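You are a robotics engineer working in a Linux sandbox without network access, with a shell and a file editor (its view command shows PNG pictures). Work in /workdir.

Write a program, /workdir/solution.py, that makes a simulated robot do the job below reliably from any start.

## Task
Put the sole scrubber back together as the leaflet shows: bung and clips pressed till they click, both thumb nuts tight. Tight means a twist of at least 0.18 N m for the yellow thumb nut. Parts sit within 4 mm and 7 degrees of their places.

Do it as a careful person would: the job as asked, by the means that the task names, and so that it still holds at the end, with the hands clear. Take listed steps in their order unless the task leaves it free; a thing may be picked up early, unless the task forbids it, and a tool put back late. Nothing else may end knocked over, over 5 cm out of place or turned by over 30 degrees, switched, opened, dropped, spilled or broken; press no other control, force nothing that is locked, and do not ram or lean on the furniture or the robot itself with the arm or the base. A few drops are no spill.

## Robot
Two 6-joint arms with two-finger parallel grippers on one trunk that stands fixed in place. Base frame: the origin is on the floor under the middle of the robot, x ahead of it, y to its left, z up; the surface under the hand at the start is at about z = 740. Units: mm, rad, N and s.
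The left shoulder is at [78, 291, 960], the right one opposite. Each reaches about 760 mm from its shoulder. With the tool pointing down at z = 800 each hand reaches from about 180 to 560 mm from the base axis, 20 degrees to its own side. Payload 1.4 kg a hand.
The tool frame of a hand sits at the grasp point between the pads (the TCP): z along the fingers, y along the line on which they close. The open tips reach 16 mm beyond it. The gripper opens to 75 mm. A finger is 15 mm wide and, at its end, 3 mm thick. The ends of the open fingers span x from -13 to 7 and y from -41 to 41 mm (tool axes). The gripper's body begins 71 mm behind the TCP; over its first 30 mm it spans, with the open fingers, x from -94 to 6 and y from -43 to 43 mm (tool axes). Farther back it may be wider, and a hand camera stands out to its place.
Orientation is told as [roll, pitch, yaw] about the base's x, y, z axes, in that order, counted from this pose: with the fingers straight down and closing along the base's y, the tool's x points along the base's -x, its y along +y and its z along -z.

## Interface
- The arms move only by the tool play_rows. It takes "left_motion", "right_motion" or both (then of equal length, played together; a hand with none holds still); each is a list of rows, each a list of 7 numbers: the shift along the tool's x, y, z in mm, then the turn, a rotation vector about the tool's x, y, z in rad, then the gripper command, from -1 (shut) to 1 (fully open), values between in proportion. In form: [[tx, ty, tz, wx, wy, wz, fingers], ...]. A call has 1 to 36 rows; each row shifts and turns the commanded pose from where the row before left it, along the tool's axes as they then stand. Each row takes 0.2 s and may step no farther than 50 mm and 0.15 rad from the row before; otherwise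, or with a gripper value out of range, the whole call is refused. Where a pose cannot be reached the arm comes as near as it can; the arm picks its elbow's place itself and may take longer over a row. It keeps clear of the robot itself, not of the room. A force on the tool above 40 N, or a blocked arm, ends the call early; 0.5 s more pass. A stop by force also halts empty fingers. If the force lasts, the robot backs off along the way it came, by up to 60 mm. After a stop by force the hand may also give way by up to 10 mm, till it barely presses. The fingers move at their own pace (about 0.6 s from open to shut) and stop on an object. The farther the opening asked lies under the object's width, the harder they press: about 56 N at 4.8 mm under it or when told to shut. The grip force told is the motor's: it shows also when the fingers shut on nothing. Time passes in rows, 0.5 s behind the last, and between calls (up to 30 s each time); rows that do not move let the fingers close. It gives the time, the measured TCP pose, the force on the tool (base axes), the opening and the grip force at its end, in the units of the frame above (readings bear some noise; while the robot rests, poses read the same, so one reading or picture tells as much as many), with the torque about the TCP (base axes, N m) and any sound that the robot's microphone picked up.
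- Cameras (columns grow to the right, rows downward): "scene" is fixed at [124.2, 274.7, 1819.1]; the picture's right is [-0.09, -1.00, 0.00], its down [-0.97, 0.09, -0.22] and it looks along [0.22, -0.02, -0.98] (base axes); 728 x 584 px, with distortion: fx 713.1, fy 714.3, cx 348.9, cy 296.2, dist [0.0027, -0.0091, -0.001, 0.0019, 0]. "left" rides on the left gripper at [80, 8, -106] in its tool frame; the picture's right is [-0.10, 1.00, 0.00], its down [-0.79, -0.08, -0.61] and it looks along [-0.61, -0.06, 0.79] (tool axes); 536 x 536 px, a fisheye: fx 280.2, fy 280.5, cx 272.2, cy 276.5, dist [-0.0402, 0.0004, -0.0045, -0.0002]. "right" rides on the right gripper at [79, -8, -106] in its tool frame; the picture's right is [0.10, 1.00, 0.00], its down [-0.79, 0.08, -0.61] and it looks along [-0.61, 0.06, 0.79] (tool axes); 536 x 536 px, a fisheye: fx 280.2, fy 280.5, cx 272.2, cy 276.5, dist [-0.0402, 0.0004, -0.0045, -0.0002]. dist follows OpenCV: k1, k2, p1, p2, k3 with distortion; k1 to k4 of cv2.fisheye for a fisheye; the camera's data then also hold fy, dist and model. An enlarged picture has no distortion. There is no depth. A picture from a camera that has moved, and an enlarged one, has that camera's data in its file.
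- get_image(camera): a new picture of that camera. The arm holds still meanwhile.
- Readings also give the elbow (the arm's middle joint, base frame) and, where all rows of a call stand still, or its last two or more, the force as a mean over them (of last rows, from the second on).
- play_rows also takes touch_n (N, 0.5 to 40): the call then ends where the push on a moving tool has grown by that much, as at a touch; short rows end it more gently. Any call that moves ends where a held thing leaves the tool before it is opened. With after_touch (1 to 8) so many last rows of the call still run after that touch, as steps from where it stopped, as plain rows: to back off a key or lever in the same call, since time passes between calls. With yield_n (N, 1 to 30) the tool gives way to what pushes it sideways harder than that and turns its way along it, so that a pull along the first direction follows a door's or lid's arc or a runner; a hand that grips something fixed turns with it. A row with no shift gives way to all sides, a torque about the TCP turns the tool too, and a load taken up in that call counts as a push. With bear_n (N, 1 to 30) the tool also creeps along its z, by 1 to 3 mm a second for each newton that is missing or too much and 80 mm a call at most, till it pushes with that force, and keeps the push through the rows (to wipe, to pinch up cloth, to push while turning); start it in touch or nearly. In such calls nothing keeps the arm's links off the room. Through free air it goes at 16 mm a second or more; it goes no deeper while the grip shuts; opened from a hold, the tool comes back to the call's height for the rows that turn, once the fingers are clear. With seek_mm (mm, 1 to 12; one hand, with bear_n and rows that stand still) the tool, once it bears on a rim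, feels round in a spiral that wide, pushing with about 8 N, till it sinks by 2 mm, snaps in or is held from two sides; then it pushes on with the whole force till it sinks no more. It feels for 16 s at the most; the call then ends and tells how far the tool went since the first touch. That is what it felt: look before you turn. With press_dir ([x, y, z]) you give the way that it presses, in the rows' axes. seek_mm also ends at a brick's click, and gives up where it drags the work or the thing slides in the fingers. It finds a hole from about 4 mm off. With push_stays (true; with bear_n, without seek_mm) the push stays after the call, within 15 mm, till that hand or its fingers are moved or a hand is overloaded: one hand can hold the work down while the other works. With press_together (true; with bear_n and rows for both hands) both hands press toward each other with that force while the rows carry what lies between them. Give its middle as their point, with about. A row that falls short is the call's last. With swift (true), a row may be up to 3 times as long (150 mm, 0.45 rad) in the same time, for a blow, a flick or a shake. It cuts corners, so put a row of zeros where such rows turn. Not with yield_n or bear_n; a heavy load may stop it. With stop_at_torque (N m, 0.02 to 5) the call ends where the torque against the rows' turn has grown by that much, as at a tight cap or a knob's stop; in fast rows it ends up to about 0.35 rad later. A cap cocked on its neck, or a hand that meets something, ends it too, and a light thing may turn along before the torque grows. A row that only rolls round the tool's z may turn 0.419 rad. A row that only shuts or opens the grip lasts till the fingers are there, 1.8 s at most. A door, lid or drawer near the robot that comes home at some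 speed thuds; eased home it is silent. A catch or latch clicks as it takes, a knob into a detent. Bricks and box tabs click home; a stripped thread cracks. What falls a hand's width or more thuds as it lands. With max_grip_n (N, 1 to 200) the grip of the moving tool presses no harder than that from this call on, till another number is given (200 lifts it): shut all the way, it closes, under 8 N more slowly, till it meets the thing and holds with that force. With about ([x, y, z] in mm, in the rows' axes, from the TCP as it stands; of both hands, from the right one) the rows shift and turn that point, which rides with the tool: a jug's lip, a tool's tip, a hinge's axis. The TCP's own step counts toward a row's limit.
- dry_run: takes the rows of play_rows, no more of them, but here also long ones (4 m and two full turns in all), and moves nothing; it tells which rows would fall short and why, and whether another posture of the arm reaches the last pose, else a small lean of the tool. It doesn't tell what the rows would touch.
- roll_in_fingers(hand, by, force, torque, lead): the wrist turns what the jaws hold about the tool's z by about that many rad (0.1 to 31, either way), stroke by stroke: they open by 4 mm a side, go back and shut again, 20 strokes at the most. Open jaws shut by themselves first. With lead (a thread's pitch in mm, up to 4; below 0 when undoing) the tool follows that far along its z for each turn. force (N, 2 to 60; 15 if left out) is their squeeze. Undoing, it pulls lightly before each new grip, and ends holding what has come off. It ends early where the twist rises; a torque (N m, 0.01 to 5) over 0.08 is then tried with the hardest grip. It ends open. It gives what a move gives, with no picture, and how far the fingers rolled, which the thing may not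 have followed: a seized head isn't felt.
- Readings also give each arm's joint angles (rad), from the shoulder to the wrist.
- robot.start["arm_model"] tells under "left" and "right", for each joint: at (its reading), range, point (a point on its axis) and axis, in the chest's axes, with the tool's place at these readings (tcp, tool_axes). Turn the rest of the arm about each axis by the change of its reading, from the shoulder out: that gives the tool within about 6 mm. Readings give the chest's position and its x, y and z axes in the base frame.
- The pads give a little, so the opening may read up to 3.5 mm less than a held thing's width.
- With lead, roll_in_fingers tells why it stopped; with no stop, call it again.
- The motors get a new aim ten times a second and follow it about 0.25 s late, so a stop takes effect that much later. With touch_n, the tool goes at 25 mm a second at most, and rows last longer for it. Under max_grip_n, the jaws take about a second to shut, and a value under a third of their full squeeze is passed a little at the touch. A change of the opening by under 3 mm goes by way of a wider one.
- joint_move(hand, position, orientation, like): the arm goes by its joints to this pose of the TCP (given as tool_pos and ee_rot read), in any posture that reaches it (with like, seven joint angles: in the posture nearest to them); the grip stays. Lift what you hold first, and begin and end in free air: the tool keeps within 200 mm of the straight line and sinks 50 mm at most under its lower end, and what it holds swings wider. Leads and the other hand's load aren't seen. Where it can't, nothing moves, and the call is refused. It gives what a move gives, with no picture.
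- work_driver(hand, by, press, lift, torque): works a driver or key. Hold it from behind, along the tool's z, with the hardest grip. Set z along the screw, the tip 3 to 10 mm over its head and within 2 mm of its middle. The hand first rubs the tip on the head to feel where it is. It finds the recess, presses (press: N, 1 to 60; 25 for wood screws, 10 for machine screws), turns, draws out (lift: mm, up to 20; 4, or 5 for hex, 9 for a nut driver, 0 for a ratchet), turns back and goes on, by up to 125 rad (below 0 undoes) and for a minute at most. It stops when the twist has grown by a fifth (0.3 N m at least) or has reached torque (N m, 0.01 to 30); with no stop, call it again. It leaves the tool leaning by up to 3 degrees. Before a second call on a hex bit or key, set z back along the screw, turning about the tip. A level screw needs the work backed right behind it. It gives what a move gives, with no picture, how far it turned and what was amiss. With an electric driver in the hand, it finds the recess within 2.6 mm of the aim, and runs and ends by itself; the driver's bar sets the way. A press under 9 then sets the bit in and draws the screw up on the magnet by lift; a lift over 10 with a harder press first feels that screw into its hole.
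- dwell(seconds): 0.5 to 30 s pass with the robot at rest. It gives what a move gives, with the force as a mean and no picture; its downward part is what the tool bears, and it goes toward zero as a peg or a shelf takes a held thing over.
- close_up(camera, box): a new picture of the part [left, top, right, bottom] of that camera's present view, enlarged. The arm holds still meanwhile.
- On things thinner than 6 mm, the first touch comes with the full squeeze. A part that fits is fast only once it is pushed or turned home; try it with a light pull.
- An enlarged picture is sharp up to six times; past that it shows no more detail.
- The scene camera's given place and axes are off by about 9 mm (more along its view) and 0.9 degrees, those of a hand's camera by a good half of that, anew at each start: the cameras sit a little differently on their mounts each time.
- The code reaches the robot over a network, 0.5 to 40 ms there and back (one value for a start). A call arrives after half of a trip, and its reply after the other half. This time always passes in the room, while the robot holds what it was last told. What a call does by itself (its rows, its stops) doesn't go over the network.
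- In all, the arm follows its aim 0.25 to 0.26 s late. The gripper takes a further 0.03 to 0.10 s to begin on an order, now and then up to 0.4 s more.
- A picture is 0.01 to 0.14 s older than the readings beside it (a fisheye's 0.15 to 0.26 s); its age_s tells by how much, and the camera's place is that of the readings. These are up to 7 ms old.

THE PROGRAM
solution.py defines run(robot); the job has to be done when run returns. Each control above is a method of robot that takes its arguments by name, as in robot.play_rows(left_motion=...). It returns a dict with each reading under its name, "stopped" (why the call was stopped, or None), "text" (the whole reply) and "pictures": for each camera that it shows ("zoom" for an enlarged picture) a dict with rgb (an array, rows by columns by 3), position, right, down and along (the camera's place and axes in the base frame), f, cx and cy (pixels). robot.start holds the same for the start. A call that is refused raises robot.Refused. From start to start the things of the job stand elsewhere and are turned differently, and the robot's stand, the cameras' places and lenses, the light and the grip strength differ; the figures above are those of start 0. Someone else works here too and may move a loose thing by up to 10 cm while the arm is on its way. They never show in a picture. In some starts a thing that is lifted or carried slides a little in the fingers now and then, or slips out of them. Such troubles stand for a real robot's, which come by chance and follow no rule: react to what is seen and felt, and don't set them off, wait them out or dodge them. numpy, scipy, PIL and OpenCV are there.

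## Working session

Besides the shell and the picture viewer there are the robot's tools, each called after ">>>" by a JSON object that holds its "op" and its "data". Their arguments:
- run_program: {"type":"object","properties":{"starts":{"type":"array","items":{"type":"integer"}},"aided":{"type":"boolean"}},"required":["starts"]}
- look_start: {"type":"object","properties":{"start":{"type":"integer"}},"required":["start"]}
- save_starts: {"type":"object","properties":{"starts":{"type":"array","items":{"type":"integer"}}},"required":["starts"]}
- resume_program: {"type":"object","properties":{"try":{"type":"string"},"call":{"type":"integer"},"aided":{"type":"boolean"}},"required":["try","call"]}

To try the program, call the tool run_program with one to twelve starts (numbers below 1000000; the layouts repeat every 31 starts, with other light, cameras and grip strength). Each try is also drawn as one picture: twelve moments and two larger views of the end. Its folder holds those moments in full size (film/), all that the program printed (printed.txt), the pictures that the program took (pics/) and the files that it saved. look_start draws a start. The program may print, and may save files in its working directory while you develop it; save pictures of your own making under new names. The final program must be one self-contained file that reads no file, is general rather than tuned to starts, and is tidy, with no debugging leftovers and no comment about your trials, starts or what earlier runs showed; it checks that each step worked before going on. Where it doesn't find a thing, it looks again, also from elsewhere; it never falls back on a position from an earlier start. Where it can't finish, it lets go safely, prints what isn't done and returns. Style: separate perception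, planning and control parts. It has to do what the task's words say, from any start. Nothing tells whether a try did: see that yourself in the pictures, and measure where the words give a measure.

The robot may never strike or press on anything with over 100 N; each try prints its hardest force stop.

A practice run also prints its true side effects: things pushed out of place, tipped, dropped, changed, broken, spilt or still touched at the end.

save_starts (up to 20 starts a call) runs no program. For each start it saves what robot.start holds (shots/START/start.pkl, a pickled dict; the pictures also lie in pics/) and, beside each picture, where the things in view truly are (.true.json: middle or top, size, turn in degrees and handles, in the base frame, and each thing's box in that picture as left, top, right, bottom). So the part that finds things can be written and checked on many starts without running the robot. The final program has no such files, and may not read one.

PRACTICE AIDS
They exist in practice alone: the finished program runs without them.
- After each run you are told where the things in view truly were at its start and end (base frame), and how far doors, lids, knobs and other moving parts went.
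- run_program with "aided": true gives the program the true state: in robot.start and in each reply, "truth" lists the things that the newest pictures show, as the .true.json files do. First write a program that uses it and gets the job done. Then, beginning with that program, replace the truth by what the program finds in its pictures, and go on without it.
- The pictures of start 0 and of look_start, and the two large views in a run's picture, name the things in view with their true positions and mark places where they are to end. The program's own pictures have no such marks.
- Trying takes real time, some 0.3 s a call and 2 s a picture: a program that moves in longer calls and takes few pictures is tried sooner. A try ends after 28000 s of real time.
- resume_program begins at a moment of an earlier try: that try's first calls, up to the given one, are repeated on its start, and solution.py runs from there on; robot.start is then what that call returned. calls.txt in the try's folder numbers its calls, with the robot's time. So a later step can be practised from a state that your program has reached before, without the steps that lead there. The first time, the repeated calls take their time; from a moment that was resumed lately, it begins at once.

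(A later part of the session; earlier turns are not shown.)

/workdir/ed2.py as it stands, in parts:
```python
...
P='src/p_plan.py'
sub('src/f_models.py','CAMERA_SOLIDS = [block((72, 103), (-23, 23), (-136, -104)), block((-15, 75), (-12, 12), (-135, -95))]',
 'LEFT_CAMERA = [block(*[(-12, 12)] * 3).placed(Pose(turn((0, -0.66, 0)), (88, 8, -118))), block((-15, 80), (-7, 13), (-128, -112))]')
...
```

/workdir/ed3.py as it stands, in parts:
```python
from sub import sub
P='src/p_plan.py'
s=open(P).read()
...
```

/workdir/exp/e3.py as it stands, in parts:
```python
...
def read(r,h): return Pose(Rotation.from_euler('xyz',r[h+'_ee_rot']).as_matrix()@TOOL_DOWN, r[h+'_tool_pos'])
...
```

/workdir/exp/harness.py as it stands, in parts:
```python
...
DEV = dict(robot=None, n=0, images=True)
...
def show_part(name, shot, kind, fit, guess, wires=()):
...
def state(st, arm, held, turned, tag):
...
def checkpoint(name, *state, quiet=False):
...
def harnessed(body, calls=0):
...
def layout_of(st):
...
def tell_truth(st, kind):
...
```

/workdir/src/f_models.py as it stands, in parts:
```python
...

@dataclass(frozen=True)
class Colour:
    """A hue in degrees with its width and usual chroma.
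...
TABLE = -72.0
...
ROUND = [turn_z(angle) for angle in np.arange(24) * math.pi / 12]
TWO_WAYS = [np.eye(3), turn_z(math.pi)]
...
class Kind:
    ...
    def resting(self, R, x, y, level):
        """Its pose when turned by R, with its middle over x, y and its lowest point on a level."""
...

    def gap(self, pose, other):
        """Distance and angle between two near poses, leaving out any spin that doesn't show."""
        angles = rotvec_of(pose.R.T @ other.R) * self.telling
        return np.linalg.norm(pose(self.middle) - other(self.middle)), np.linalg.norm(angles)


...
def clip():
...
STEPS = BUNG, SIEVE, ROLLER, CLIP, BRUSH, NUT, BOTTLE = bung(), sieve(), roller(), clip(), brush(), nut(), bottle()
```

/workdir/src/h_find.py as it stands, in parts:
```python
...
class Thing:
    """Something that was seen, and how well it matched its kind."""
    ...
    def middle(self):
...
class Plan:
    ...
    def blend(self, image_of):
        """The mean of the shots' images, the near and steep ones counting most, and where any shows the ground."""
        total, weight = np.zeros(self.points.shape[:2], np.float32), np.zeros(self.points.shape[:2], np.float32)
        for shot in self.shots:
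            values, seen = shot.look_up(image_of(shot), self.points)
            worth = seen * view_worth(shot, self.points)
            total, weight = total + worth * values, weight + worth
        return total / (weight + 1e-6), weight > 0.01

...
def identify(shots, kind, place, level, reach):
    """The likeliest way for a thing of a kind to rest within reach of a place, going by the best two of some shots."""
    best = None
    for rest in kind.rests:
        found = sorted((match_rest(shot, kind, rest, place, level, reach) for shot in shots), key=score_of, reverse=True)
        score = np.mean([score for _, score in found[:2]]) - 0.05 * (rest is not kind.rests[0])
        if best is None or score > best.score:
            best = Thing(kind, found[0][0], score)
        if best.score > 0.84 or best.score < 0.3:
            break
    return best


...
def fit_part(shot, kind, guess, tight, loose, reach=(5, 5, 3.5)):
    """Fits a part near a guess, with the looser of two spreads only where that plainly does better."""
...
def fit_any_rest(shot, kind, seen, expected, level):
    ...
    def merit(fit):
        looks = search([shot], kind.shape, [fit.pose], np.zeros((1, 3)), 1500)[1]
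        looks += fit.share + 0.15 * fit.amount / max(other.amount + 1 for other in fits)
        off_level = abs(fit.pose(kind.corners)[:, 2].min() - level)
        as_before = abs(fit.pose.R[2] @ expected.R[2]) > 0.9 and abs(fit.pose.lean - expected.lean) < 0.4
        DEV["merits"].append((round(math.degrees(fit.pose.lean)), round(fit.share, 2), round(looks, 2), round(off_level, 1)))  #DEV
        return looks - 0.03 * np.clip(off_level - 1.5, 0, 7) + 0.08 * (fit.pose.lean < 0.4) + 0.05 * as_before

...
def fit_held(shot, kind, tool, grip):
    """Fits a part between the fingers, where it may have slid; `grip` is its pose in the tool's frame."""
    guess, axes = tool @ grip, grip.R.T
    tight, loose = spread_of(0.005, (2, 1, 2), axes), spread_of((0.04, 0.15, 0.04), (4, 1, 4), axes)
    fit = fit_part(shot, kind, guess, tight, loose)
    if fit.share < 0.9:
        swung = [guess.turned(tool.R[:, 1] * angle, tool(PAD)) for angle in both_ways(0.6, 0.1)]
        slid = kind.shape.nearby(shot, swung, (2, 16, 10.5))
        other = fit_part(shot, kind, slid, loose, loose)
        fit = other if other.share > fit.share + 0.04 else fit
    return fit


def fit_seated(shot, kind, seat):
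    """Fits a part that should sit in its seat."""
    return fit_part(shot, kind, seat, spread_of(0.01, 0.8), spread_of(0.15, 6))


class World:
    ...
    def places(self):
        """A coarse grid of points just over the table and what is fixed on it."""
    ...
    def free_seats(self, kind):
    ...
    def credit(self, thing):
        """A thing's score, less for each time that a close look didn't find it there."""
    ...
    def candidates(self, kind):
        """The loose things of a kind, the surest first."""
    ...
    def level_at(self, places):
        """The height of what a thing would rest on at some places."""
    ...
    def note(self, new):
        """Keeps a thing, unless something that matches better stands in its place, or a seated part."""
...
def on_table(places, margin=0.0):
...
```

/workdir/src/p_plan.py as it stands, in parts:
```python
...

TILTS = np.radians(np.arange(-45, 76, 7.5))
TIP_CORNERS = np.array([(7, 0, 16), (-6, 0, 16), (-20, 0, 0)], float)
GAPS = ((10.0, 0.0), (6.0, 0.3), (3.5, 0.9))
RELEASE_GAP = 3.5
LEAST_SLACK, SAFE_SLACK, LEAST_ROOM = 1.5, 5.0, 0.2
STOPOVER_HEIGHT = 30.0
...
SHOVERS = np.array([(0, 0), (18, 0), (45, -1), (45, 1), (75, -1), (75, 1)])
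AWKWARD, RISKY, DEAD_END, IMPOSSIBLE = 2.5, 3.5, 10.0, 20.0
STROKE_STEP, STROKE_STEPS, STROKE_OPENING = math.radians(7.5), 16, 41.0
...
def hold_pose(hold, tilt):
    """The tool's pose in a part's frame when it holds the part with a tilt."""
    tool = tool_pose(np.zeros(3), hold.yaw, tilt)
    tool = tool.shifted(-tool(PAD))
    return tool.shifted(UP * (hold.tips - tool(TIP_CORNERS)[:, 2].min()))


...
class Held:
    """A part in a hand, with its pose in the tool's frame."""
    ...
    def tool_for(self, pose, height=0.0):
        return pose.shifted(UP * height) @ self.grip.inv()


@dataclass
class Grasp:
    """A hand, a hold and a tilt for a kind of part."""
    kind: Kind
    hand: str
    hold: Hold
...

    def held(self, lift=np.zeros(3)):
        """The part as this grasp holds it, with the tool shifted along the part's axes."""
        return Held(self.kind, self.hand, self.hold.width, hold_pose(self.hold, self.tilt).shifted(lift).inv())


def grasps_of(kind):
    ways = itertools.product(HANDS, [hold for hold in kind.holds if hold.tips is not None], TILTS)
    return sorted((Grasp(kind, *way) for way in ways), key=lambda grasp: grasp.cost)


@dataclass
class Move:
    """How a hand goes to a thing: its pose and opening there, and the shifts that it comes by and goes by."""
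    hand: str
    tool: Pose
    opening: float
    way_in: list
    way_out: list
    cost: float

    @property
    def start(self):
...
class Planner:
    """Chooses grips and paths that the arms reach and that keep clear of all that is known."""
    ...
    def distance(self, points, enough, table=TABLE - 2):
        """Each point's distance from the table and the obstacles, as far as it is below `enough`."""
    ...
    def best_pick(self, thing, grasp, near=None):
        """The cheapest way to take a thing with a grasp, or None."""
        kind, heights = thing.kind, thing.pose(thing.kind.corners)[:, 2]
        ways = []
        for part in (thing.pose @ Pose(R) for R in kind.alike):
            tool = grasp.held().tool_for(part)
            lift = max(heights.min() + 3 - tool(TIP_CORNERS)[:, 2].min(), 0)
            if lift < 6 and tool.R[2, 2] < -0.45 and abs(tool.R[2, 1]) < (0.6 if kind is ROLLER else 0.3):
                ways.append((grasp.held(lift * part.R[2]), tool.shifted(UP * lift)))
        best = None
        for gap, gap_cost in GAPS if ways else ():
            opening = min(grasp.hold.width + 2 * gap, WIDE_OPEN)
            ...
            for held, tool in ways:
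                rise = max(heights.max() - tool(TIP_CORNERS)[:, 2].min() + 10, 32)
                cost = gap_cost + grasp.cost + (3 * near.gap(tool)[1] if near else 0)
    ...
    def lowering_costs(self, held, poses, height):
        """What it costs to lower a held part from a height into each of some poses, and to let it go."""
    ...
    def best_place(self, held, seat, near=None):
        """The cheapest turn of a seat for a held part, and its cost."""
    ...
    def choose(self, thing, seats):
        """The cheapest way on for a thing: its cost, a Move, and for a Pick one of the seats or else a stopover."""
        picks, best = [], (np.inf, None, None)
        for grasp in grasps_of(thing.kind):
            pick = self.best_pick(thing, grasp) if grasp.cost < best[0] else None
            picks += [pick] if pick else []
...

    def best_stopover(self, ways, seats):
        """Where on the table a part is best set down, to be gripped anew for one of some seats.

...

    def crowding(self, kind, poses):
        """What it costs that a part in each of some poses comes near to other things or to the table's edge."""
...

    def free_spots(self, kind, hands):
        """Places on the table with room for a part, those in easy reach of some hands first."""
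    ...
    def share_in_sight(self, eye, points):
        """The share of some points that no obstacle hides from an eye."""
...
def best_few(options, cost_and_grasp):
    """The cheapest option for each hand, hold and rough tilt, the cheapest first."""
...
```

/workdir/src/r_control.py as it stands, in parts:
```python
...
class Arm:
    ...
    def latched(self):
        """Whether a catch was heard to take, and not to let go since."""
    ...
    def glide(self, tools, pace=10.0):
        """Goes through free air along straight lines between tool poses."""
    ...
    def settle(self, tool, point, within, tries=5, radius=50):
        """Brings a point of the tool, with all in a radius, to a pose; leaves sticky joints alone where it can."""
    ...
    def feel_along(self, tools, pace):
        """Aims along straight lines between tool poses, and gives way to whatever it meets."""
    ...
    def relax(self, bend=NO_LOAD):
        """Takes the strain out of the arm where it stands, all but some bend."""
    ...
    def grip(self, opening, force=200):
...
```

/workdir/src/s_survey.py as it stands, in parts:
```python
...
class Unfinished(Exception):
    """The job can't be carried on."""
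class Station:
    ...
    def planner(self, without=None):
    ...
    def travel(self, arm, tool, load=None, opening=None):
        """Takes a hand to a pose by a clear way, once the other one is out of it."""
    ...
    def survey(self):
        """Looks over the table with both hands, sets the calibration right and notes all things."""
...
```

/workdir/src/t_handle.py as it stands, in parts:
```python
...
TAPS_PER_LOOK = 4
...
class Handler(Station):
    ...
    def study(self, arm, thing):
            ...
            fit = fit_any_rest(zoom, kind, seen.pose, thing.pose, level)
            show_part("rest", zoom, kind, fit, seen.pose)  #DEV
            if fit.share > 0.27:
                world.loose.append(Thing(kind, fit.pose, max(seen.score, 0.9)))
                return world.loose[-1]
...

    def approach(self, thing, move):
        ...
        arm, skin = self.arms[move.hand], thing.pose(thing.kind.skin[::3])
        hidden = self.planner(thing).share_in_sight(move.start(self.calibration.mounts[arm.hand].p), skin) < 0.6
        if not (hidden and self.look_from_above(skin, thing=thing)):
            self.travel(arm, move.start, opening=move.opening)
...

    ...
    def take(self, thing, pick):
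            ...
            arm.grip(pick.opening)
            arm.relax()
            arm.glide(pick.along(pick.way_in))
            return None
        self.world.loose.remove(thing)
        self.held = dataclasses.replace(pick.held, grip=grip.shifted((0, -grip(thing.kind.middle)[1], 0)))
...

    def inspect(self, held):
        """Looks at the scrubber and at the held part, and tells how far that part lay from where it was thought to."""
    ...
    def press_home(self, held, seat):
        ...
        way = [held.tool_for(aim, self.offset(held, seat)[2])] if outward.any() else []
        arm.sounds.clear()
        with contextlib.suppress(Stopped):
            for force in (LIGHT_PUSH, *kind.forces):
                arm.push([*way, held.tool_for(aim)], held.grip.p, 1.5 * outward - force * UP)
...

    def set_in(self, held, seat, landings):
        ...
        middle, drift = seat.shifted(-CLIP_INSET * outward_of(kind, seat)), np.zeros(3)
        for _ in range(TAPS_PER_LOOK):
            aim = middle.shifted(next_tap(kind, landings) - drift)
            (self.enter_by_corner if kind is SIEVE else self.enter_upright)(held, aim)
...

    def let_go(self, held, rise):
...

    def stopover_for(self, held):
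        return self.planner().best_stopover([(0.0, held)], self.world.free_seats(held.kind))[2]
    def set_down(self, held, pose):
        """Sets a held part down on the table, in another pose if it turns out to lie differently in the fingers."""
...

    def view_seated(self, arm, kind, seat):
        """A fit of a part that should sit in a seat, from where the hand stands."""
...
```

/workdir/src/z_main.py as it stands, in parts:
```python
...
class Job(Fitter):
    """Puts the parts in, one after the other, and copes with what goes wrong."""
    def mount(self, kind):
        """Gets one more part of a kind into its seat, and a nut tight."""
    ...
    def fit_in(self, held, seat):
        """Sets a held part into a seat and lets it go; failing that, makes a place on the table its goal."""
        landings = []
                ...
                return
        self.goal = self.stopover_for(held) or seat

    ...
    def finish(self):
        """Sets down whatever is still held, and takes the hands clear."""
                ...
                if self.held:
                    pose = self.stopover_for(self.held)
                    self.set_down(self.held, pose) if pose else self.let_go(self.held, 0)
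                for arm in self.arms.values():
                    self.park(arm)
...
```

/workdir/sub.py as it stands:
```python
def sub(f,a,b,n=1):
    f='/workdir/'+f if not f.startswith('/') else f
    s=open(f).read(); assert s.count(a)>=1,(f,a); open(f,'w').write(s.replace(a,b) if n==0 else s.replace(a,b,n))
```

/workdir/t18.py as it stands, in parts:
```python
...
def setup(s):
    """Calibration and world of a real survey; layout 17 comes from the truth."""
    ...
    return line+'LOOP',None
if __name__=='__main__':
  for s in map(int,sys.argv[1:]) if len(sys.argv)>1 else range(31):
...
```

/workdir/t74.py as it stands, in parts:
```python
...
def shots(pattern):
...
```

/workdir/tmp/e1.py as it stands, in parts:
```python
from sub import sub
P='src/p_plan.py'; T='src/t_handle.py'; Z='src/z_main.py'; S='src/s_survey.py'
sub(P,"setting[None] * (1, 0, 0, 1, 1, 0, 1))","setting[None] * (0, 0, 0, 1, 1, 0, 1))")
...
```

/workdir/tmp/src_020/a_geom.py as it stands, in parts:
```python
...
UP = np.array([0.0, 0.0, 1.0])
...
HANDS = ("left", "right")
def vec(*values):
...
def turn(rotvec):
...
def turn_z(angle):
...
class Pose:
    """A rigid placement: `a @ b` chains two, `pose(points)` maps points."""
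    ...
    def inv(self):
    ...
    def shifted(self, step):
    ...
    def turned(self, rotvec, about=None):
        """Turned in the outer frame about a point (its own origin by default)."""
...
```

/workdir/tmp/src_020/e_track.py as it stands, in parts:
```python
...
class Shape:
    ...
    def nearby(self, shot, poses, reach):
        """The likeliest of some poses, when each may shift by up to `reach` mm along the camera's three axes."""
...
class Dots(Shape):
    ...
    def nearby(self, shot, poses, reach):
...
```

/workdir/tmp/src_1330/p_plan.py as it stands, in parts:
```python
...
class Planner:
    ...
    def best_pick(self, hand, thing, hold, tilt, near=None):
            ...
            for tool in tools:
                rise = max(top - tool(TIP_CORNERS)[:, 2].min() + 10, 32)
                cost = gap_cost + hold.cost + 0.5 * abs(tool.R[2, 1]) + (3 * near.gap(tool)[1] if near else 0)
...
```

```bash
cd /workdir; sed -n 100,125p src/a_geom.py; cat > /tmp/e5.py <<'EOF'
from sub import sub
P='src/p_plan.py'
sub('src/h_find.py','return looks - 0.03 * np.clip(off_level - 1.5, 0, 7) + 0.08 * (fit.pose.lean < 0.4) + 0.05 * as_before','return looks - 0.06 * np.clip(off_level - 2, 0, 6) + 0.08 * (fit.pose.lean < 0.4) + 0.1 * as_before')
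sub('src/h_find.py','''        fit = other if other.share > fit.share + 0.04 else fit
    return fit
''','''        fit = other if other.share > fit.share + 0.04 else fit
    if fit.share < 0.75 and len(kind.rests) > 1:
        tumbled = [guess.turned(tool.R[:, 1] * count * math.pi / 2, guess(kind.middle)) for count in (1, 2, 3)]
        others = [fit_part(shot, kind, kind.shape.nearby(shot, [pose], (2, 12, 10.5)), loose, loose) for pose in tumbled]
        DEV["tumbled"] = round(fit.share, 2), round(fit.amount), [(round(other.share, 2), round(other.amount)) for other in others]  #DEV
        others = [other for other in others if other.share > max(fit.share + 0.15, 0.6) and other.amount > fit.amount]
        fit = max(others, key=lambda other: other.amount, default=fit)
    return fit
''')
sub(P,'''TILTS = np.radians(np.arange(-45, 76, 7.5))
''','''TILTS = np.radians(np.arange(-45, 76, 7.5))
STEEP_TILTS = np.radians([-45, -37.5, -30, -22.5, 45, 52.5, 60])
LANDING_LEANS = np.radians([0, 7, 14])
''')
sub(P,'AWKWARD, RISKY, DEAD_END, IMPOSSIBLE = 2.5, 3.5, 10.0, 20.0','AWKWARD, RISKY, DETOUR, DEAD_END, IMPOSSIBLE = 2.5, 3.5, 4.0, 15.0, 20.0')
sub(P,'''    return tool.shifted(UP * (hold.tips - tool(TIP_CORNERS)[:, 2].min()))
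''','''    return tool.shifted(UP * (hold.tips - tool(TIP_CORNERS)[:, 2].min() if tool.R[2, 2] < 0 else np.mean(hold.height)))
''')
sub(P,'''        return pose.shifted(UP * height) @ self.grip.inv()
''','''        return pose.shifted(UP * height) @ self.grip.inv()

    def leaning(self, pose, angle):
        """A pose on the table, tipped about the line on which the fingers close so that the hand is less steep."""
        axes = self.tool_for(pose).R
        tipped = turn(axes[:, 1] * math.copysign(angle, -axes[2, 0])) @ pose.R
        return self.kind.resting(tipped, *pose(self.kind.middle)[:2], TABLE)
''')
s=open(P).read()
a=s.index('    def held(self, lift='); b=s.index('@dataclass\nclass Move')
s=s[:a]+'''    def held(self, lift=np.zeros(3)):
        """The part as this grasp holds it, with the tool shifted along the part's axes."""
        return Held(self.kind, self.hand, self.hold.width, hold_pose(self.hold, self.tilt).shifted(lift).inv())

    def taking(self, pose):
        """The part as this grasp would take it from a pose, with the tips kept off the ground; None if that can't be."""
        tool = self.held().tool_for(pose)
        if tool.R[2, 2] > -0.45 or abs(tool.R[2, 1]) > (0.6 if self.kind is ROLLER else 0.3):
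            return None
        return self.held(pose.R[2] * max(pose(self.kind.corners)[:, 2].min() + 3 - tool(TIP_CORNERS)[:, 2].min(), 0))


def grasps_of(kind, quarters=0, steep=STEEP_TILTS):
    """The grasps for a standing part, or those that can turn it back by a quarter if it has tumbled by some."""
    tilts = steep - np.sign(steep) * quarters * math.pi / 2 if quarters else TILTS
    ways = itertools.product(HANDS, [hold for hold in kind.holds if hold.tips is not None], tilts)
    return sorted((Grasp(kind, *way) for way in ways), key=lambda grasp: grasp.cost)


'''+s[b:]
a=s.index('        kind, heights = thing.kind, thing.pose(thing.kind.corners)[:, 2]'); b=s.index('        best = None\n        for gap, gap_cost')
s=s[:a]+'''        top, parts = thing.pose(thing.kind.corners)[:, 2].max(), [thing.pose @ Pose(R) for R in thing.kind.alike]
        ways = [(held, held.tool_for(part)) for part, held in zip(parts, map(grasp.taking, parts)) if held]
'''+s[b:]
s=s.replace("rise = max(heights.max() - tool(TIP_CORNERS)","rise = max(top - tool(TIP_CORNERS)")
s=s.replace('''        for grasp in grasps_of(thing.kind):
            pick = self.best_pick''','''        for grasp in grasps_of(thing.kind, thing.kind.tumbled(thing.pose)):
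            pick = self.best_pick''')
a=s.index('    def best_stopover('); b=s.index('    def crowding(')
s=s[:a]+'''    def landing_costs(self, held, poses):
        """What it costs, for each of the LANDING_LEANS, to set a held part down so that it falls into each of some poses."""
        return np.array([6 * lean + self.lowering_costs(held, [held.leaning(pose, lean) for pose in poses], STOPOVER_HEIGHT)
                         for lean in LANDING_LEANS])

    def best_landing(self, held, pose):
        """The pose in which to let a part go so that it comes to rest in another, or None."""
        costs = self.landing_costs(held, [pose])
        return held.leaning(pose, LANDING_LEANS[costs.argmin()]) if costs.min() < np.inf else None

    def onward_grips(self, kind, seats):
        """For each of a part's rests, the ways to take it from there toward one of some seats, each with its cost."""
        options = [(grasp.cost + min(self.best_place(grasp.held(), seat)[1] for seat in seats), grasp) for grasp in grasps_of(kind)]
        grips = [[(cost, grasp.held()) for cost, grasp in best_few(options, lambda pair: pair) if cost < np.inf]]
        for rest in map(Pose, kind.rests[1:]):
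            grasps = grasps_of(kind, kind.tumbled(rest), STEEP_TILTS[[2, 5]])
            cost = min(map(cost_of, grips[0]), default=DEAD_END) + DETOUR * kind.tumbled(rest)
            grips.append([(cost, held) for grasp in grasps for flip in TWO_WAYS if (held := grasp.taking(rest @ Pose(flip)))])
        return grips

    def best_stopover(self, ways, seats):
        """Where on the table a part is best set down, to be gripped anew for one of some seats.

        It can be held in several `ways`, each with its cost. Gives the cost, the way's index and the part's pose.
        """
        kind, least = ways[0][1].kind, ways[0][0]
        best = np.inf, 0, None
        for rest, onward in zip(kind.rests, self.onward_grips(kind, seats)):
            good_enough = least + min(map(cost_of, onward), default=DEAD_END) + 0.8 + 1.5 * kind.tumbled(Pose(rest))
            for x, y, _ in self.free_spots(kind, [held.hand for _, held in ways[:1] + onward[:1]]):
                poses = [kind.resting(yaw @ rest @ flip, x, y, TABLE) for flip in TWO_WAYS for yaw in ROUND]
                down = np.array([cost + self.landing_costs(held, poses).min(axis=0) for cost, held in ways])
                down += self.crowding(kind, poses)
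                if down.min() >= best[0]:
                    continue
                up = np.full(len(poses), DEAD_END + least + poses[0].lean)
                for cost, held in onward:
                    up = np.minimum(up, cost + self.lowering_costs(held, poses, STOPOVER_HEIGHT + 15))
                up = up.min() if kind.alike is ROUND and abs(rest[2, 2]) > 0.5 else np.minimum(up, np.roll(up, len(ROUND)))
                way, index = np.unravel_index((down + up).argmin(), down.shape)
                best = min(best, ((down + up).min(), way, poses[index]), key=cost_of)
                if best[0] < good_enough:
                    return best
            if best[0] < DEAD_END + least:
                break
        return best

'''+s[b:]
open(P,'w').write(s)
sub('src/f_models.py','''    def gap(self, pose, other):
        """Distance and angle between two near poses''','''    def tumbled(self, pose):
        """By how many quarter turns a pose is off standing."""
        return round(2 * pose.lean / math.pi) if len(self.rests) > 1 else 0

    def gap(self, pose, other):
        """Distance and angle between two near poses''')
s=open('src/t_handle.py').read()
a=s.index('    def stopover_for('); b=s.index('    def view_seated(')
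s=s[:a]+'''    def set_down(self, held, rest=None):
        """Sets a held part down on the table, to rest in a given pose if the grip allows that or else in the best one."""
        arm, kind, pose = self.arms[held.hand], held.kind, None
        for _ in range(3):
            pose = rest and self.planner().best_landing(held, rest)
            if pose is None:
                rest = self.planner().best_stopover([(0.0, held)], self.world.free_seats(kind))[2]
                pose = rest and self.planner().best_landing(held, rest)
            if pose is None:
                raise Unfinished(f"there is no room to set the {kind.name} down")
            self.travel(arm, held.tool_for(pose, STOPOVER_HEIGHT), held.grip(kind.skin))
            if self.inspect(held) < 12:
                break
        arm.glide([held.tool_for(pose, 10)])
        arm.settle(held.tool_for(pose, 6), held.grip.p, 1.5, tries=2)
        arm.feel_along([held.tool_for(pose, -5)], 2.5)
        state(self, arm, held, pose, "set down, lean %.0f for %.0f" % (math.degrees(pose.lean), math.degrees(rest.lean)))  #DEV
        self.world.loose.append(Thing(kind, rest, 1.0))
        self.let_go(held, STOPOVER_HEIGHT + 10)

'''+s[b:]
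open('src/t_handle.py','w').write(s)
sub('src/z_main.py','self.goal = self.stopover_for(held) or seat','self.goal = None')
sub('src/z_main.py','failing that, makes a place on the table its goal."""','failing that, gives the seat up as its goal."""')
sub('src/z_main.py','''                    pose = self.stopover_for(self.held)
                    self.set_down(self.held, pose) if pose else self.let_go(self.held, 0)
''','''                    try:
                        self.set_down(self.held)
                    except Unfinished:
                        self.let_go(self.held, 0)
''')
EOF
PYTHONPATH=. python3 /tmp/e5.py; python3 chk.py
cat > t87.py <<'EOF'
"""Plans for tumbled parts at random places."""
from t18 import *
def chain(cal,w,k,thing):
    line=''
    for hop in range(6):
        cost,pick,goal=Planner(cal,w,thing).choose(thing,w.free_seats(k)); w.loose.remove(thing)
        if not pick: return line+f'NONE'
        if isinstance(pick,Shove): line+=f'{pick.hand[0]}SHOVE {cost:.1f} > '; thing=Thing(k,thing.pose.shifted(pick.shift),1); w.loose.append(thing); continue
        t=math.degrees(math.atan2(-pick.tool.R[2,0],-pick.tool.R[2,2]))
        line+=pick.held.hand[0]+('~' if pick.askew else '')+f'{t:.0f}'+('' if pick.held.width==k.holds[0].width else '*')+f' ({pick.cost:.1f}/{cost:.1f})'
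        if goal in k.seats: return line+' SEAT'
        P=Planner(cal,w); land=P.best_landing(pick.held,goal); R=pick.held.tool_for(land).R
        line+=f' down {math.degrees(math.atan2(-R[2,0],-R[2,2])):.0f} lean {math.degrees(land.lean):.0f} > '; thing=Thing(k,goal,1); w.loose.append(thing)
    return line+'LOOP'
if __name__=='__main__':
  rnd=np.random.default_rng(int(sys.argv[1]))
  for n in range(int(sys.argv[2])):
    s=int(rnd.integers(31)); k=[BUNG,CLIP,NUT,BOTTLE,BRUSH,CLIP,BUNG][n%7]; rest=k.rests[int(rnd.integers(1,len(k.rests)))]
    cal,w=setup(s)
    for kk in STEPS[:STEPS.index(k)]:
        w.loose=[t for t in w.loose if t.kind is not kk]; w.seated+=[(kk,seat) for seat in kk.seats]
    old=w.candidates(k)[0]; w.loose.remove(old); P=Planner(cal,w)
    for _ in range(200):
        xy=old.middle[:2]*rnd.uniform(0,1)+rnd.normal(0,50,2); pose=k.resting(turn_z(rnd.uniform(0,6.3))@rest,*xy,float(w.level_at(vec(*xy,0))))
        if P.distance(pose(k.skin),5,-np.inf).min()>-0.6 and on_table(pose.p,10) and np.all(w.level_at(pose(k.corners))==w.level_at(vec(*xy,0))): break
    thing=Thing(k,pose,1); w.loose.append(thing); t0=time.time()
    print(s,k.name,'rest',[r is rest for r in k.rests].index(True),thing.middle.round(),chain(cal,w,k,thing),'%.0fs'%(time.time()-t0),flush=True)
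EOF
(timeout 550 python3 t87.py 0 14 > tmp/a.txt 2>&1 & timeout 550 python3 t87.py 1 14 > tmp/b.txt 2>&1; wait); cat tmp/a.txt tmp/b.txt
```

```text
    return Pose(turn_z(yaw), (x, y, z))


def tool_pose(position, yaw, tilt=0.0):
    """A tool that points down; a tilt above zero lowers its camera and points the fingers along the yaw."""
    return Pose(turn_z(yaw) @ turn((0, -tilt, 0)) @ TOOL_DOWN, position)


def grid(*ticks):
    return np.stack(np.meshgrid(*ticks, indexing="ij"), -1).reshape(-1, len(ticks)).astype(float)


def both_ways(reach, step):
    return np.arange(-round(reach / step), round(reach / step) + 1) * step


class View:
    """A picture with its lens; `pose` takes camera axes (right, down, along) to the world."""

    def __init__(self, picture):
        self.rgb = np.ascontiguousarray(picture["rgb"], np.uint8)
        self.size = self.rgb.shape[1], self.rgb.shape[0]
        self.focal = vec(picture["f"], picture.get("fy", picture["f"]))
        self.centre = vec(picture["cx"], picture["cy"])
        self.dist = np.asarray(picture.get("dist", np.zeros(5)), float)
        self.fisheye = picture.get("model") == "fisheye"
unused method View on_level
unused method P persistent_id
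unused method P reducer_override
unused method U persistent_load
undefined []
unused ['BRUSH', 'BUNG', 'layout_of', 'restore', 'true_of']
long lines 28 373
26 drain bung rest 2 [-285.  -32.  -52.] r53 (2.0/9.4) down -24 lean 104 > r53 (1.5/3.4) down -30 lean 7 > r15 (0.0/0.2) SEAT 7s
17 axle clip rest 1 [-293. -106.  -63.] l~51 (1.1/6.7) down 51 lean 90 > r53 (1.5/3.4) down -30 lean 7 > r15 (0.1/0.1) SEAT 18s
2 thumb nut rest 1 [167. -20. -57.] l-22 (1.3/1.3) SEAT 0s
24 soap bottle rest 1 [  8. 138. -55.] l~22 (4.4/9.6) down 18 lean 90 > l-30 (0.7/0.7) SEAT 58s
30 side brush rest 1 [93.  5. 28.] r~-1 (0.2/5.7) down -1 lean 90 > r-23 (1.5/1.5) SEAT 17s
24 axle clip rest 3 [ 138. -121.  -58.] r45 (2.1/9.3) down -31 lean 104 > r53 (1.3/3.2) down -30 lean 7 > r15 (0.0/0.1) SEAT 11s
30 drain bung rest 1 [-125.   26.   11.] l~1 (0.3/5.6) down 1 lean 90 > l-30 (0.7/2.7) down 53 lean 7 > r15 (0.1/0.2) SEAT 15s
6 drain bung rest 1 [-224.  -67.  -61.] l53 (1.5/3.4) down -30 lean 7 > l15 (0.0/0.1) SEAT 4s
28 axle clip rest 3 [  35. -119.  -58.] r52* (2.8/8.9) down -31 lean 97 > l53* (1.2/2.4) down -37 lean 0 > l15 (0.0/0.1) SEAT 7s
28 thumb nut rest 2 [  54. -144.  -64.] l-30 (2.0/8.3) down 53 lean 97 > l-23 (0.8/0.8) SEAT 6s
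26 soap bottle rest 1 [286.  71. -55.] r-23 (0.8/1.0) SEAT 0s
25 side brush rest 1 [ 213. -124.  -44.] r-38 (0.7/0.7) SEAT 0s
17 axle clip rest 3 [-211. -177.  -58.] l53 (2.5/8.5) down -31 lean 97 > l-30 (0.8/2.6) down 53 lean 7 > r15 (0.1/0.1) SEAT 12s
3 drain bung rest 2 [-163.   49.  -61.] l~-15 (0.5/9.8) down -15 lean 180 > l-30 (2.0/8.9) down 46 lean 104 > l-30 (0.7/2.6) down 53 lean 7 > l15 (0.0/0.1) SEAT 17s
14 drain bung rest 2 [-276. -116.  -61.] l-30 (2.0/8.9) down 46 lean 104 > l-30 (0.7/2.6) down 53 lean 7 > l15 (0.0/0.1) SEAT 4s
26 axle clip rest 2 [ -71. -122.  -58.] r53* (1.3/2.5) down -37 lean 0 > r15 (0.0/0.1) SEAT 1s
26 thumb nut rest 2 [ 19. -45. -25.] NONE 25s
3 soap bottle rest 1 [173. -30. -55.] r~9* (0.9/6.7) down 10 lean 90 > l53 (0.8/0.9) SEAT 29s
30 side brush rest 1 [353. -88. -44.] r-38 (0.6/0.6) SEAT 0s
22 axle clip rest 2 [-102. -130.  -58.] l~37* (0.5/5.8) down 37 lean 90 > l-30* (1.0/2.8) down 53 lean 7 > r15 (0.0/0.0) SEAT 25s
20 drain bung rest 2 [-249.   -6.  -52.] l53 (2.0/9.4) down -24 lean 104 > l-30 (0.8/2.7) down 53 lean 7 > l15 (0.0/0.1) SEAT 5s
23 drain bung rest 2 [-20. -31. -41.] r~30 (1.3/10.9) down 30 lean 180 > l-30 (2.0/9.1) down 46 lean 104 > r-30 (1.4/3.3) down 53 lean 7 > r15 (0.0/0.2) SEAT 23s
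6 axle clip rest 3 [ -55. -209.  -58.] l-30* (2.9/9.1) down 53 lean 97 > l-30* (1.0/3.0) down 53 lean 7 > l15 (0.1/0.2) SEAT 10s
28 thumb nut rest 1 [ -25. -169.  -57.] l~15 (0.2/5.6) down 15 lean 90 > l-30 (0.7/0.7) SEAT 10s
14 soap bottle rest 1 [223. -91. -55.] r-23 (0.8/0.8) SEAT 0s
6 side brush rest 1 [ 93. 152. -44.] l~25 (0.3/5.3) down 25 lean 90 > l53 (0.7/0.9) SEAT 12s
27 axle clip rest 1 [  66. -134.  -63.] l~38 (0.3/5.6) down 38 lean 90 > l-30 (0.7/1.5) SEAT 12s
27 drain bung rest 1 [-193.  -13.  -61.] l~1 (0.2/5.5) down 1 lean 90 > l-30 (0.7/2.6) down 53 lean 7 > l15 (0.0/0.1) SEAT 9s
```

```bash
cd /workdir; cat > /tmp/e6.py <<'EOF'
from sub import sub
T='src/t_handle.py'
sub(T,'''        hidden = self.planner(thing).share_in_sight(move.start(self.calibration.mounts[arm.hand].p), skin) < 0.6
''','''        eye = move.start(self.calibration.mounts[arm.hand].p)
        hidden = self.planner(thing).share_in_sight(eye, skin) < 0.6 or self.world.credit(thing) < thing.score
''')
sub(T,'''            arm.relax()
            arm.feel_along([arm.tool.shifted(UP * (kind.entry + 8''','''            arm.relax()
            if kind.clicks and arm.latched():
                return True
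            arm.feel_along([arm.tool.shifted(UP * (kind.entry + 8''')
sub(T,'''        for _ in range(TAPS_PER_LOOK):
''','''        arm.sounds.clear()
        for _ in range(TAPS_PER_LOOK):
''')
sub(T,'''        arm.sounds.clear()
        with contextlib.suppress(Stopped):
            for force in''','''        with contextlib.suppress(Stopped):
            for force in''')
sub(T,'''            show_part("rest", zoom, kind, fit, seen.pose)  #DEV
''','''            show_part("rest", zoom, kind, fit, seen.pose)  #DEV
            fit.pose.lean > 0.3 and (note("    lean", round(math.degrees(fit.pose.lean)), DEV.get("merits")), tell_truth(self, kind))  #DEV
''')
EOF
PYTHONPATH=. python3 /tmp/e6.py; grep -n "sounds" src/*.py | grep -v DEV
cat > exp/m10.py <<'EOF'


class Dropper(Job):
    """Lets parts fall on purpose, to practise getting them back."""

    def take(self, thing, pick):
        held = Job.take(self, thing, pick)
        if held and self.drops.get(held.kind.name, 0) > 0:
            self.drops[held.kind.name] -= 1
            kind, arm, P = held.kind, self.arms[held.hand], self.planner()
            spots = P.free_spots(kind, [held.hand])[:15]
            for _ in range(30):
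                x, y, _ = spots[self.random.integers(len(spots))]
                axes = arm.tool.R
                pose = kind.resting(turn_z(self.random.uniform(-1, 1)) @ turn(axes[:, 1] * self.random.uniform(-0.7, 0.7)) @ (arm.tool @ held.grip).R, x, y, TABLE + self.random.uniform(50, 110))
                if y > -150 and P.costs(held.hand, [[held.tool_for(pose)]], 75)[0] < 2:
                    self.travel(arm, held.tool_for(pose), held.grip(kind.skin))
                    arm.grip(min(held.width + 20, 75))
                    self.last_seen, self.held = arm.tool(held.grip.p), None
                    note("DROPPED", kind.name, self.last_seen)
                    return None
        return held

    def tighten(self, seat):
        return Job.tighten(self, seat) if not self.drops else True


def body(robot):
    job = Dropper(robot)
    job.survey()
    job.random, job.drops = np.random.default_rng(layout_of(job)), {}
    remaining = [kind for kind in STEPS for _ in kind.seats]
    if layout_of(job) not in (1, 15, 20, 25):
        job.drops = {BUNG.name: 1, CLIP.name: 2, NUT.name: 1, BOTTLE.name: 1, BRUSH.name: layout_of(job) % 2, ROLLER.name: 1 - layout_of(job) % 2, SIEVE.name: layout_of(job) % 3 == 0}
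        remaining = [BUNG, SIEVE, ROLLER, CLIP, CLIP, BRUSH, NUT, BOTTLE]
    while remaining:
        checkpoint("step", job, remaining)
        try:
            job.mount(remaining[0])
        except (Unfinished, Stopped) as trouble:
            print(f"Gave up: {trouble}.")
            note("GAVE UP", trouble)
            job.finish()
        remaining.pop(0)
    job.finish()


run = harnessed(body)
EOF
python3 build.py exp/m10.py; python3 -c "import solution"; cat ins.sh; cat fn.sh
```

```text
src/r_control.py:33:        self.sounds, self.twist = [], 0.0
src/r_control.py:115:        self.sounds += re.findall(r"[a-z]+", str(reply.get("heard") or ""))
src/r_control.py:120:        return [sound for sound in self.sounds if sound in ("snap", "pop")][-1:] == ["snap"]
src/t_handle.py:167:        arm.sounds.clear()
#!/bin/bash
# ins.sh RUN : one line per part with its landings
for r in "$@"; do echo "== $r"; grep -a "SHORT\|STROKES\|twist \|PLAN\|entered\|lowered\|pressed\|  done\|STOPPED\|out of reach\|set down\|heard: pop\|Error" runs/$r/notes.txt | python3 -c "
import sys,re
line='';last=''
for l in sys.stdin:
    n=l[1:5].strip(); v=re.findall(r'\[([-\d. ]+)\]',l[12:]); v=[round(float(x),1) for x in v[0].split()] if v else []
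    if 'PLAN' in l:
        if last!=n:
            print(line) if line else 0; line=n+' '+l.split('PLAN ')[1].split(' [')[0].split()[-1]+':'
        last=n
    elif 'SHORT' in l: line+=' SHORT'
    elif 'STROKES' in l: line+=' S'+l.split('STROKES ')[1].strip().replace(' ','/')
    elif 'twist ' in l: line+=' T'+l.split('lag ')[1].split()[0]+'/'+l.split('Mz ')[1].split()[0]
    elif 'entered' in l: line+=' E(%g,%g,%g)'%tuple(v)
    elif 'lowered' in l: line+=' L(%g,%g,%g)'%tuple(v)+('*' if 'snap' in l else '')
    elif 'pressed' in l: line+=' P%s:%g'%(l.split('pressed ')[1].split()[0],v[2])+('*' if 'snap' in l else '')
    elif ' done' in l: line+=' done '+l.split('share ')[1][:4]+' '+str([round(float(x),1) for x in re.findall(r'\[([-\d. ]+)\]',l[12:])[1].split()])
    elif 'STOPPED' in l: line+=' STOP:'+l.split('): ')[1][:14]
    elif 'set down' in l: line+=' setdown'
    elif 'out of reach' in l: line+=' SHORT'
    elif 'pop' in l: line+=' POP'
    else: line+=' '+l.strip()[-60:]
print(line)" | cut -c1-${W:-330}; done
f () 
{ 
    grep -a "route\|PLAN\|STOPPED\|RECOVER\|gripped\|rest \|held \|SHORT\|study\|at part\|drag\|set down\|search\|TRUE" runs/$1/notes.txt | awk -v a=$2 -v b=$3 '{ if (match($0,/^\[ *[0-9]+/)) c=substr($0,2,RLENGTH-1)+0; if (c>=a && c<=b) print }' | sed -e 's/  */ /g' | cut -c1-${4:-170}
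}
```

```bash
cd /workdir; cat > t88.py <<'EOF'
"""fit_held: are tumbled fits chosen falsely?"""
from t74 import *
for n,(f,shot,m) in enumerate(shots('runs/0[12][09]_*/ck/*_shot_held.pkl')):
    if n%2!=int(sys.argv[1]): continue
    kind=m['kind']
    if len(kind.rests)==1: continue
    DEV['tumbled']=None; fit=fit_held(shot,kind,m['tool'],m['tool'].inv()@m['guess']); d,a=kind.gap(m['fit'],fit.pose)
    print('DIFF' if d>0.7 or a>0.05 else 'try ' if DEV['tumbled'] else 'same',f[5:8],f[14:17],f.split('/')[-1][:4],kind.name,'%.2f %.1f %.0f'%(fit.share,d,math.degrees(a)),DEV['tumbled'],flush=True)
EOF
(python3 t88.py 0 > tmp/a.txt 2>&1 & python3 t88.py 1 > tmp/b.txt 2>&1; wait); cat tmp/a.txt tmp/b.txt | cut -c1-4 | sort | uniq -c; cat tmp/a.txt tmp/b.txt | grep -v '^same' | sed 's/np.float64//g; s/array//g; s/np.float32//g; s/[()]//g' | cut -c1-130 | sort | head -70
```

```text
     11 DIFF
    135 same
     82 try 
DIFF 020 135 092_ drain bung 0.68 5.6 180 0.39, 35, [0.17, 24, 0.68, 85, 0.14, 24]
DIFF 020 135 122_ drain bung 0.64 9.5 93 0.42, 48, [0.15, 18, 0.74, 77, 0.64, 94]
DIFF 020 135 167_ drain bung 0.64 8.4 92 0.39, 44, [0.13, 17, 0.76, 80, 0.64, 92]
DIFF 020 135 251_ drain bung 0.69 9.9 93 0.41, 47, [0.2, 24, 0.76, 78, 0.69, 99]
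DIFF 020 135 333_ drain bung 0.65 8.2 92 0.39, 44, [0.17, 22, 0.74, 76, 0.65, 92]
DIFF 020 135 419_ drain bung 0.66 17.6 85 0.2, 31, [0.17, 19, 0.74, 76, 0.66, 94]
DIFF 020 135 449_ drain bung 0.61 9.8 94 0.37, 39, [0.19, 18, 0.72, 62, 0.61, 70]
DIFF 020 135 494_ drain bung 0.73 5.6 180 0.4, 42, [0.18, 21, 0.73, 64, 0.59, 68]
DIFF 020 135 578_ drain bung 0.73 5.5 180 0.43, 46, [0.21, 20, 0.73, 63, 0.56, 60]
DIFF 020 135 662_ drain bung 0.72 5.5 180 0.41, 44, [0.12, 13, 0.72, 63, 0.57, 64]
DIFF 020 135 746_ drain bung 0.69 21.8 177 0.18, 23, [0.15, 16, 0.69, 60, 0.59, 63]
try  019 101 060_ drain bung 0.70 0.0 0 0.7, 76, [0.26, 36, 0.56, 75, 0.18, 26]
try  019 101 1048 soap bottle 0.70 0.0 0 0.7, 111, [0.25, 28, 0.26, 49, 0.29, 58]
try  019 101 624_ side brush 0.35 0.0 0 0.35, 71, [0.13, 14, 0.26, 31, 0.07, 15]
try  019 101 662_ side brush 0.61 0.0 0 0.61, 75, [0.22, 19, 0.52, 57, 0.14, 29]
try  019 102 296_ side brush 0.30 0.0 0 0.3, 63, [0.12, 13, 0.23, 27, 0.09, 19]
try  019 102 336_ side brush 0.46 0.0 0 0.46, 64, [0.1, 11, 0.39, 43, 0.12, 25]
try  019 102 699_ soap bottle 0.74 0.0 0 0.74, 118, [0.33, 37, 0.31, 61, 0.2, 43]
try  019 105 058_ drain bung 0.67 0.0 0 0.67, 67, [0.42, 38, 0.57, 53, 0.43, 56]
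try  019 107 056_ drain bung 0.69 0.0 0 0.69, 77, [0.36, 35, 0.52, 52, 0.38, 59]
try  019 107 409_ side brush 0.39 0.0 0 0.39, 60, [0.18, 19, 0.5, 57, 0.1, 20]
try  019 107 455_ side brush 0.57 0.0 0 0.57, 74, [0.23, 20, 0.54, 61, 0.08, 21]
try  019 107 857_ soap bottle 0.63 0.0 0 0.63, 137, [0.19, 45, 0.12, 26, 0.24, 52]
try  019 112 444_ side brush 0.49 0.0 0 0.49, 94, [0.18, 18, 0.43, 42, 0.09, 18]
try  019 112 482_ side brush 0.41 0.0 0 0.41, 65, [0.16, 18, 0.41, 44, 0.06, 12]
try  019 112 889_ soap bottle 0.63 0.0 0 0.63, 113, [0.21, 39, 0.27, 64, 0.18, 52]
try  019 116 399_ side brush 0.37 0.0 0 0.37, 77, [0.18, 19, 0.34, 40, 0.11, 22]
try  019 116 435_ side brush 0.44 0.0 0 0.44, 53, [0.2, 17, 0.45, 45, 0.07, 17]
try  019 116 777_ soap bottle 0.71 0.0 0 0.71, 158, [0.1, 22, 0.35, 88, 0.18, 38]
try  019 120 373_ side brush 0.34 0.0 0 0.34, 69, [0.12, 12, 0.29, 35, 0.06, 12]
try  019 120 415_ side brush 0.51 0.0 0 0.51, 67, [0.16, 14, 0.41, 46, 0.11, 23]
try  019 120 765_ soap bottle 0.71 0.0 0 0.71, 148, [0.2, 44, 0.22, 55, 0.16, 39]
try  019 123 058_ drain bung 0.74 0.0 0 0.74, 85, [0.36, 38, 0.56, 56, 0.43, 63]
try  019 123 367_ axle clip 0.30 0.0 0 0.3, 44, [0.13, 17, 0.25, 42, 0.19, 35]
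try  019 123 453_ side brush 0.39 0.0 0 0.39, 83, [0.11, 13, 0.16, 16, 0.04, 7]
try  019 123 495_ side brush 0.36 0.0 0 0.36, 70, [0.15, 15, 0.33, 35, 0.09, 17]
try  019 123 865_ soap bottle 0.69 0.0 0 0.69, 151, [0.14, 32, 0.3, 76, 0.29, 61]
try  019 96/ 180_ axle clip 0.66 0.0 0 0.66, 111, [0.5, 66, 0.38, 67, 0.53, 101]
try  019 96/ 270_ side brush 0.43 0.0 0 0.43, 65, [0.15, 17, 0.33, 36, 0.08, 16]
try  019 96/ 310_ side brush 0.42 0.0 0 0.42, 52, [0.27, 23, 0.3, 32, 0.1, 24]
try  019 96/ 344_ side brush 0.34 0.0 0 0.34, 68, [0.25, 25, 0.42, 46, 0.13, 26]
try  019 96/ 716_ soap bottle 0.71 0.0 0 0.71, 156, [0.21, 51, 0.2, 59, 0.19, 52]
try  019 97/ 300_ side brush 0.37 0.0 0 0.37, 76, [0.16, 16, 0.37, 39, 0.1, 21]
try  019 97/ 342_ side brush 0.31 0.0 0 0.31, 48, [0.2, 17, 0.57, 59, 0.09, 21]
try  019 97/ 346_ side brush 0.64 0.0 0 0.64, 75, [0.23, 27, 0.5, 56, 0.13, 26]
try  019 97/ 350_ side brush 0.64 0.0 0 0.64, 81, [0.24, 23, 0.59, 62, 0.13, 27]
try  019 97/ 386_ side brush 0.39 0.0 0 0.39, 79, [0.15, 16, 0.35, 40, 0.06, 13]
try  019 97/ 767_ soap bottle 0.70 0.0 0 0.7, 149, [0.2, 47, 0.34, 88, 0.21, 56]
try  019 98/ 215_ axle clip 0.14 0.0 0 0.14, 20, [0.09, 15, 0.08, 10, 0.04, 8]
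try  019 98/ 287_ side brush 0.53 0.0 0 0.53, 69, [0.16, 18, 0.49, 51, 0.15, 33]
try  019 98/ 333_ side brush 0.49 0.0 0 0.49, 72, [0.23, 20, 0.34, 33, 0.08, 21]
try  019 98/ 707_ soap bottle 0.67 0.0 0 0.67, 127, [0.29, 51, 0.27, 62, 0.13, 34]
try  019 99/ 061_ drain bung 0.74 0.0 0 0.74, 89, [0.44, 46, 0.56, 60, 0.39, 71]
try  019 99/ 265_ side brush 0.37 0.0 0 0.37, 78, [0.18, 19, 0.35, 44, 0.11, 22]
try  019 99/ 349_ side brush 0.34 0.0 0 0.34, 53, [0.23, 23, 0.42, 47, 0.08, 16]
try  019 99/ 381_ side brush 0.44 0.0 0 0.44, 91, [0.21, 22, 0.22, 22, 0.11, 23]
try  020 125 115_ drain bung 0.69 0.0 0 0.69, 81, [0.39, 37, 0.53, 53, 0.46, 65]
try  020 125 399_ side brush 0.45 0.0 0 0.45, 88, [0.13, 14, 0.27, 29, 0.08, 16]
try  020 125 445_ side brush 0.35 0.0 0 0.35, 72, [0.2, 20, 0.37, 46, 0.11, 22]
try  020 125 807_ soap bottle 0.67 0.0 0 0.67, 145, [0.14, 32, 0.35, 90, 0.23, 48]
try  020 130 056_ drain bung 0.68 0.0 0 0.68, 79, [0.38, 35, 0.51, 49, 0.25, 38]
try  020 130 330_ axle clip 0.75 0.0 0 0.75, 118, [0.48, 66, 0.29, 43, 0.55, 81]
try  020 130 442_ side brush 0.35 0.0 0 0.35, 72, [0.22, 23, 0.37, 42, 0.1, 21]
try  020 130 532_ side brush 0.23 0.0 0 0.23, 42, [0.2, 20, 0.34, 34, 0.06, 12]
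try  020 130 568_ side brush 0.33 0.0 0 0.33, 66, [0.14, 14, 0.28, 28, 0.07, 14]
try  020 130 946_ soap bottle 0.68 0.0 0 0.68, 146, [0.08, 18, 0.34, 82, 0.2, 47]
try  020 131 060_ drain bung 0.72 0.0 0 0.72, 80, [0.33, 30, 0.59, 57, 0.35, 52]
try  020 131 290_ side brush 0.48 0.0 0 0.48, 58, [0.2, 22, 0.37, 36, 0.11, 22]
try  020 131 394_ side brush 0.60 0.0 0 0.6, 70, [0.41, 33, 0.49, 47, 0.14, 34]
try  020 131 424_ side brush 0.51 0.0 0 0.51, 65, [0.16, 17, 0.59, 60, 0.16, 34]
```

```bash
cd /workdir; cat > /tmp/e7.py <<'EOF'
from sub import sub
sub('src/h_find.py','''        tumbled = [guess.turned(tool.R[:, 1] * count * math.pi / 2, guess(kind.middle)) for count in (1, 2, 3)]
''','''        quarters = (1, 2, 3) if len(kind.rests) > 2 else (1, 3)
        tumbled = [guess.turned(tool.R[:, 1] * count * math.pi / 2, guess(kind.middle)) for count in quarters]
''')
sub('src/h_find.py','fit = max(others, key=lambda other: other.amount, default=fit)','fit = max(others, key=lambda other: other.share, default=fit)')
EOF
PYTHONPATH=. python3 /tmp/e7.py; python3 build.py exp/m10.py; python3 -c "import solution"
```

```text
(no output)
```

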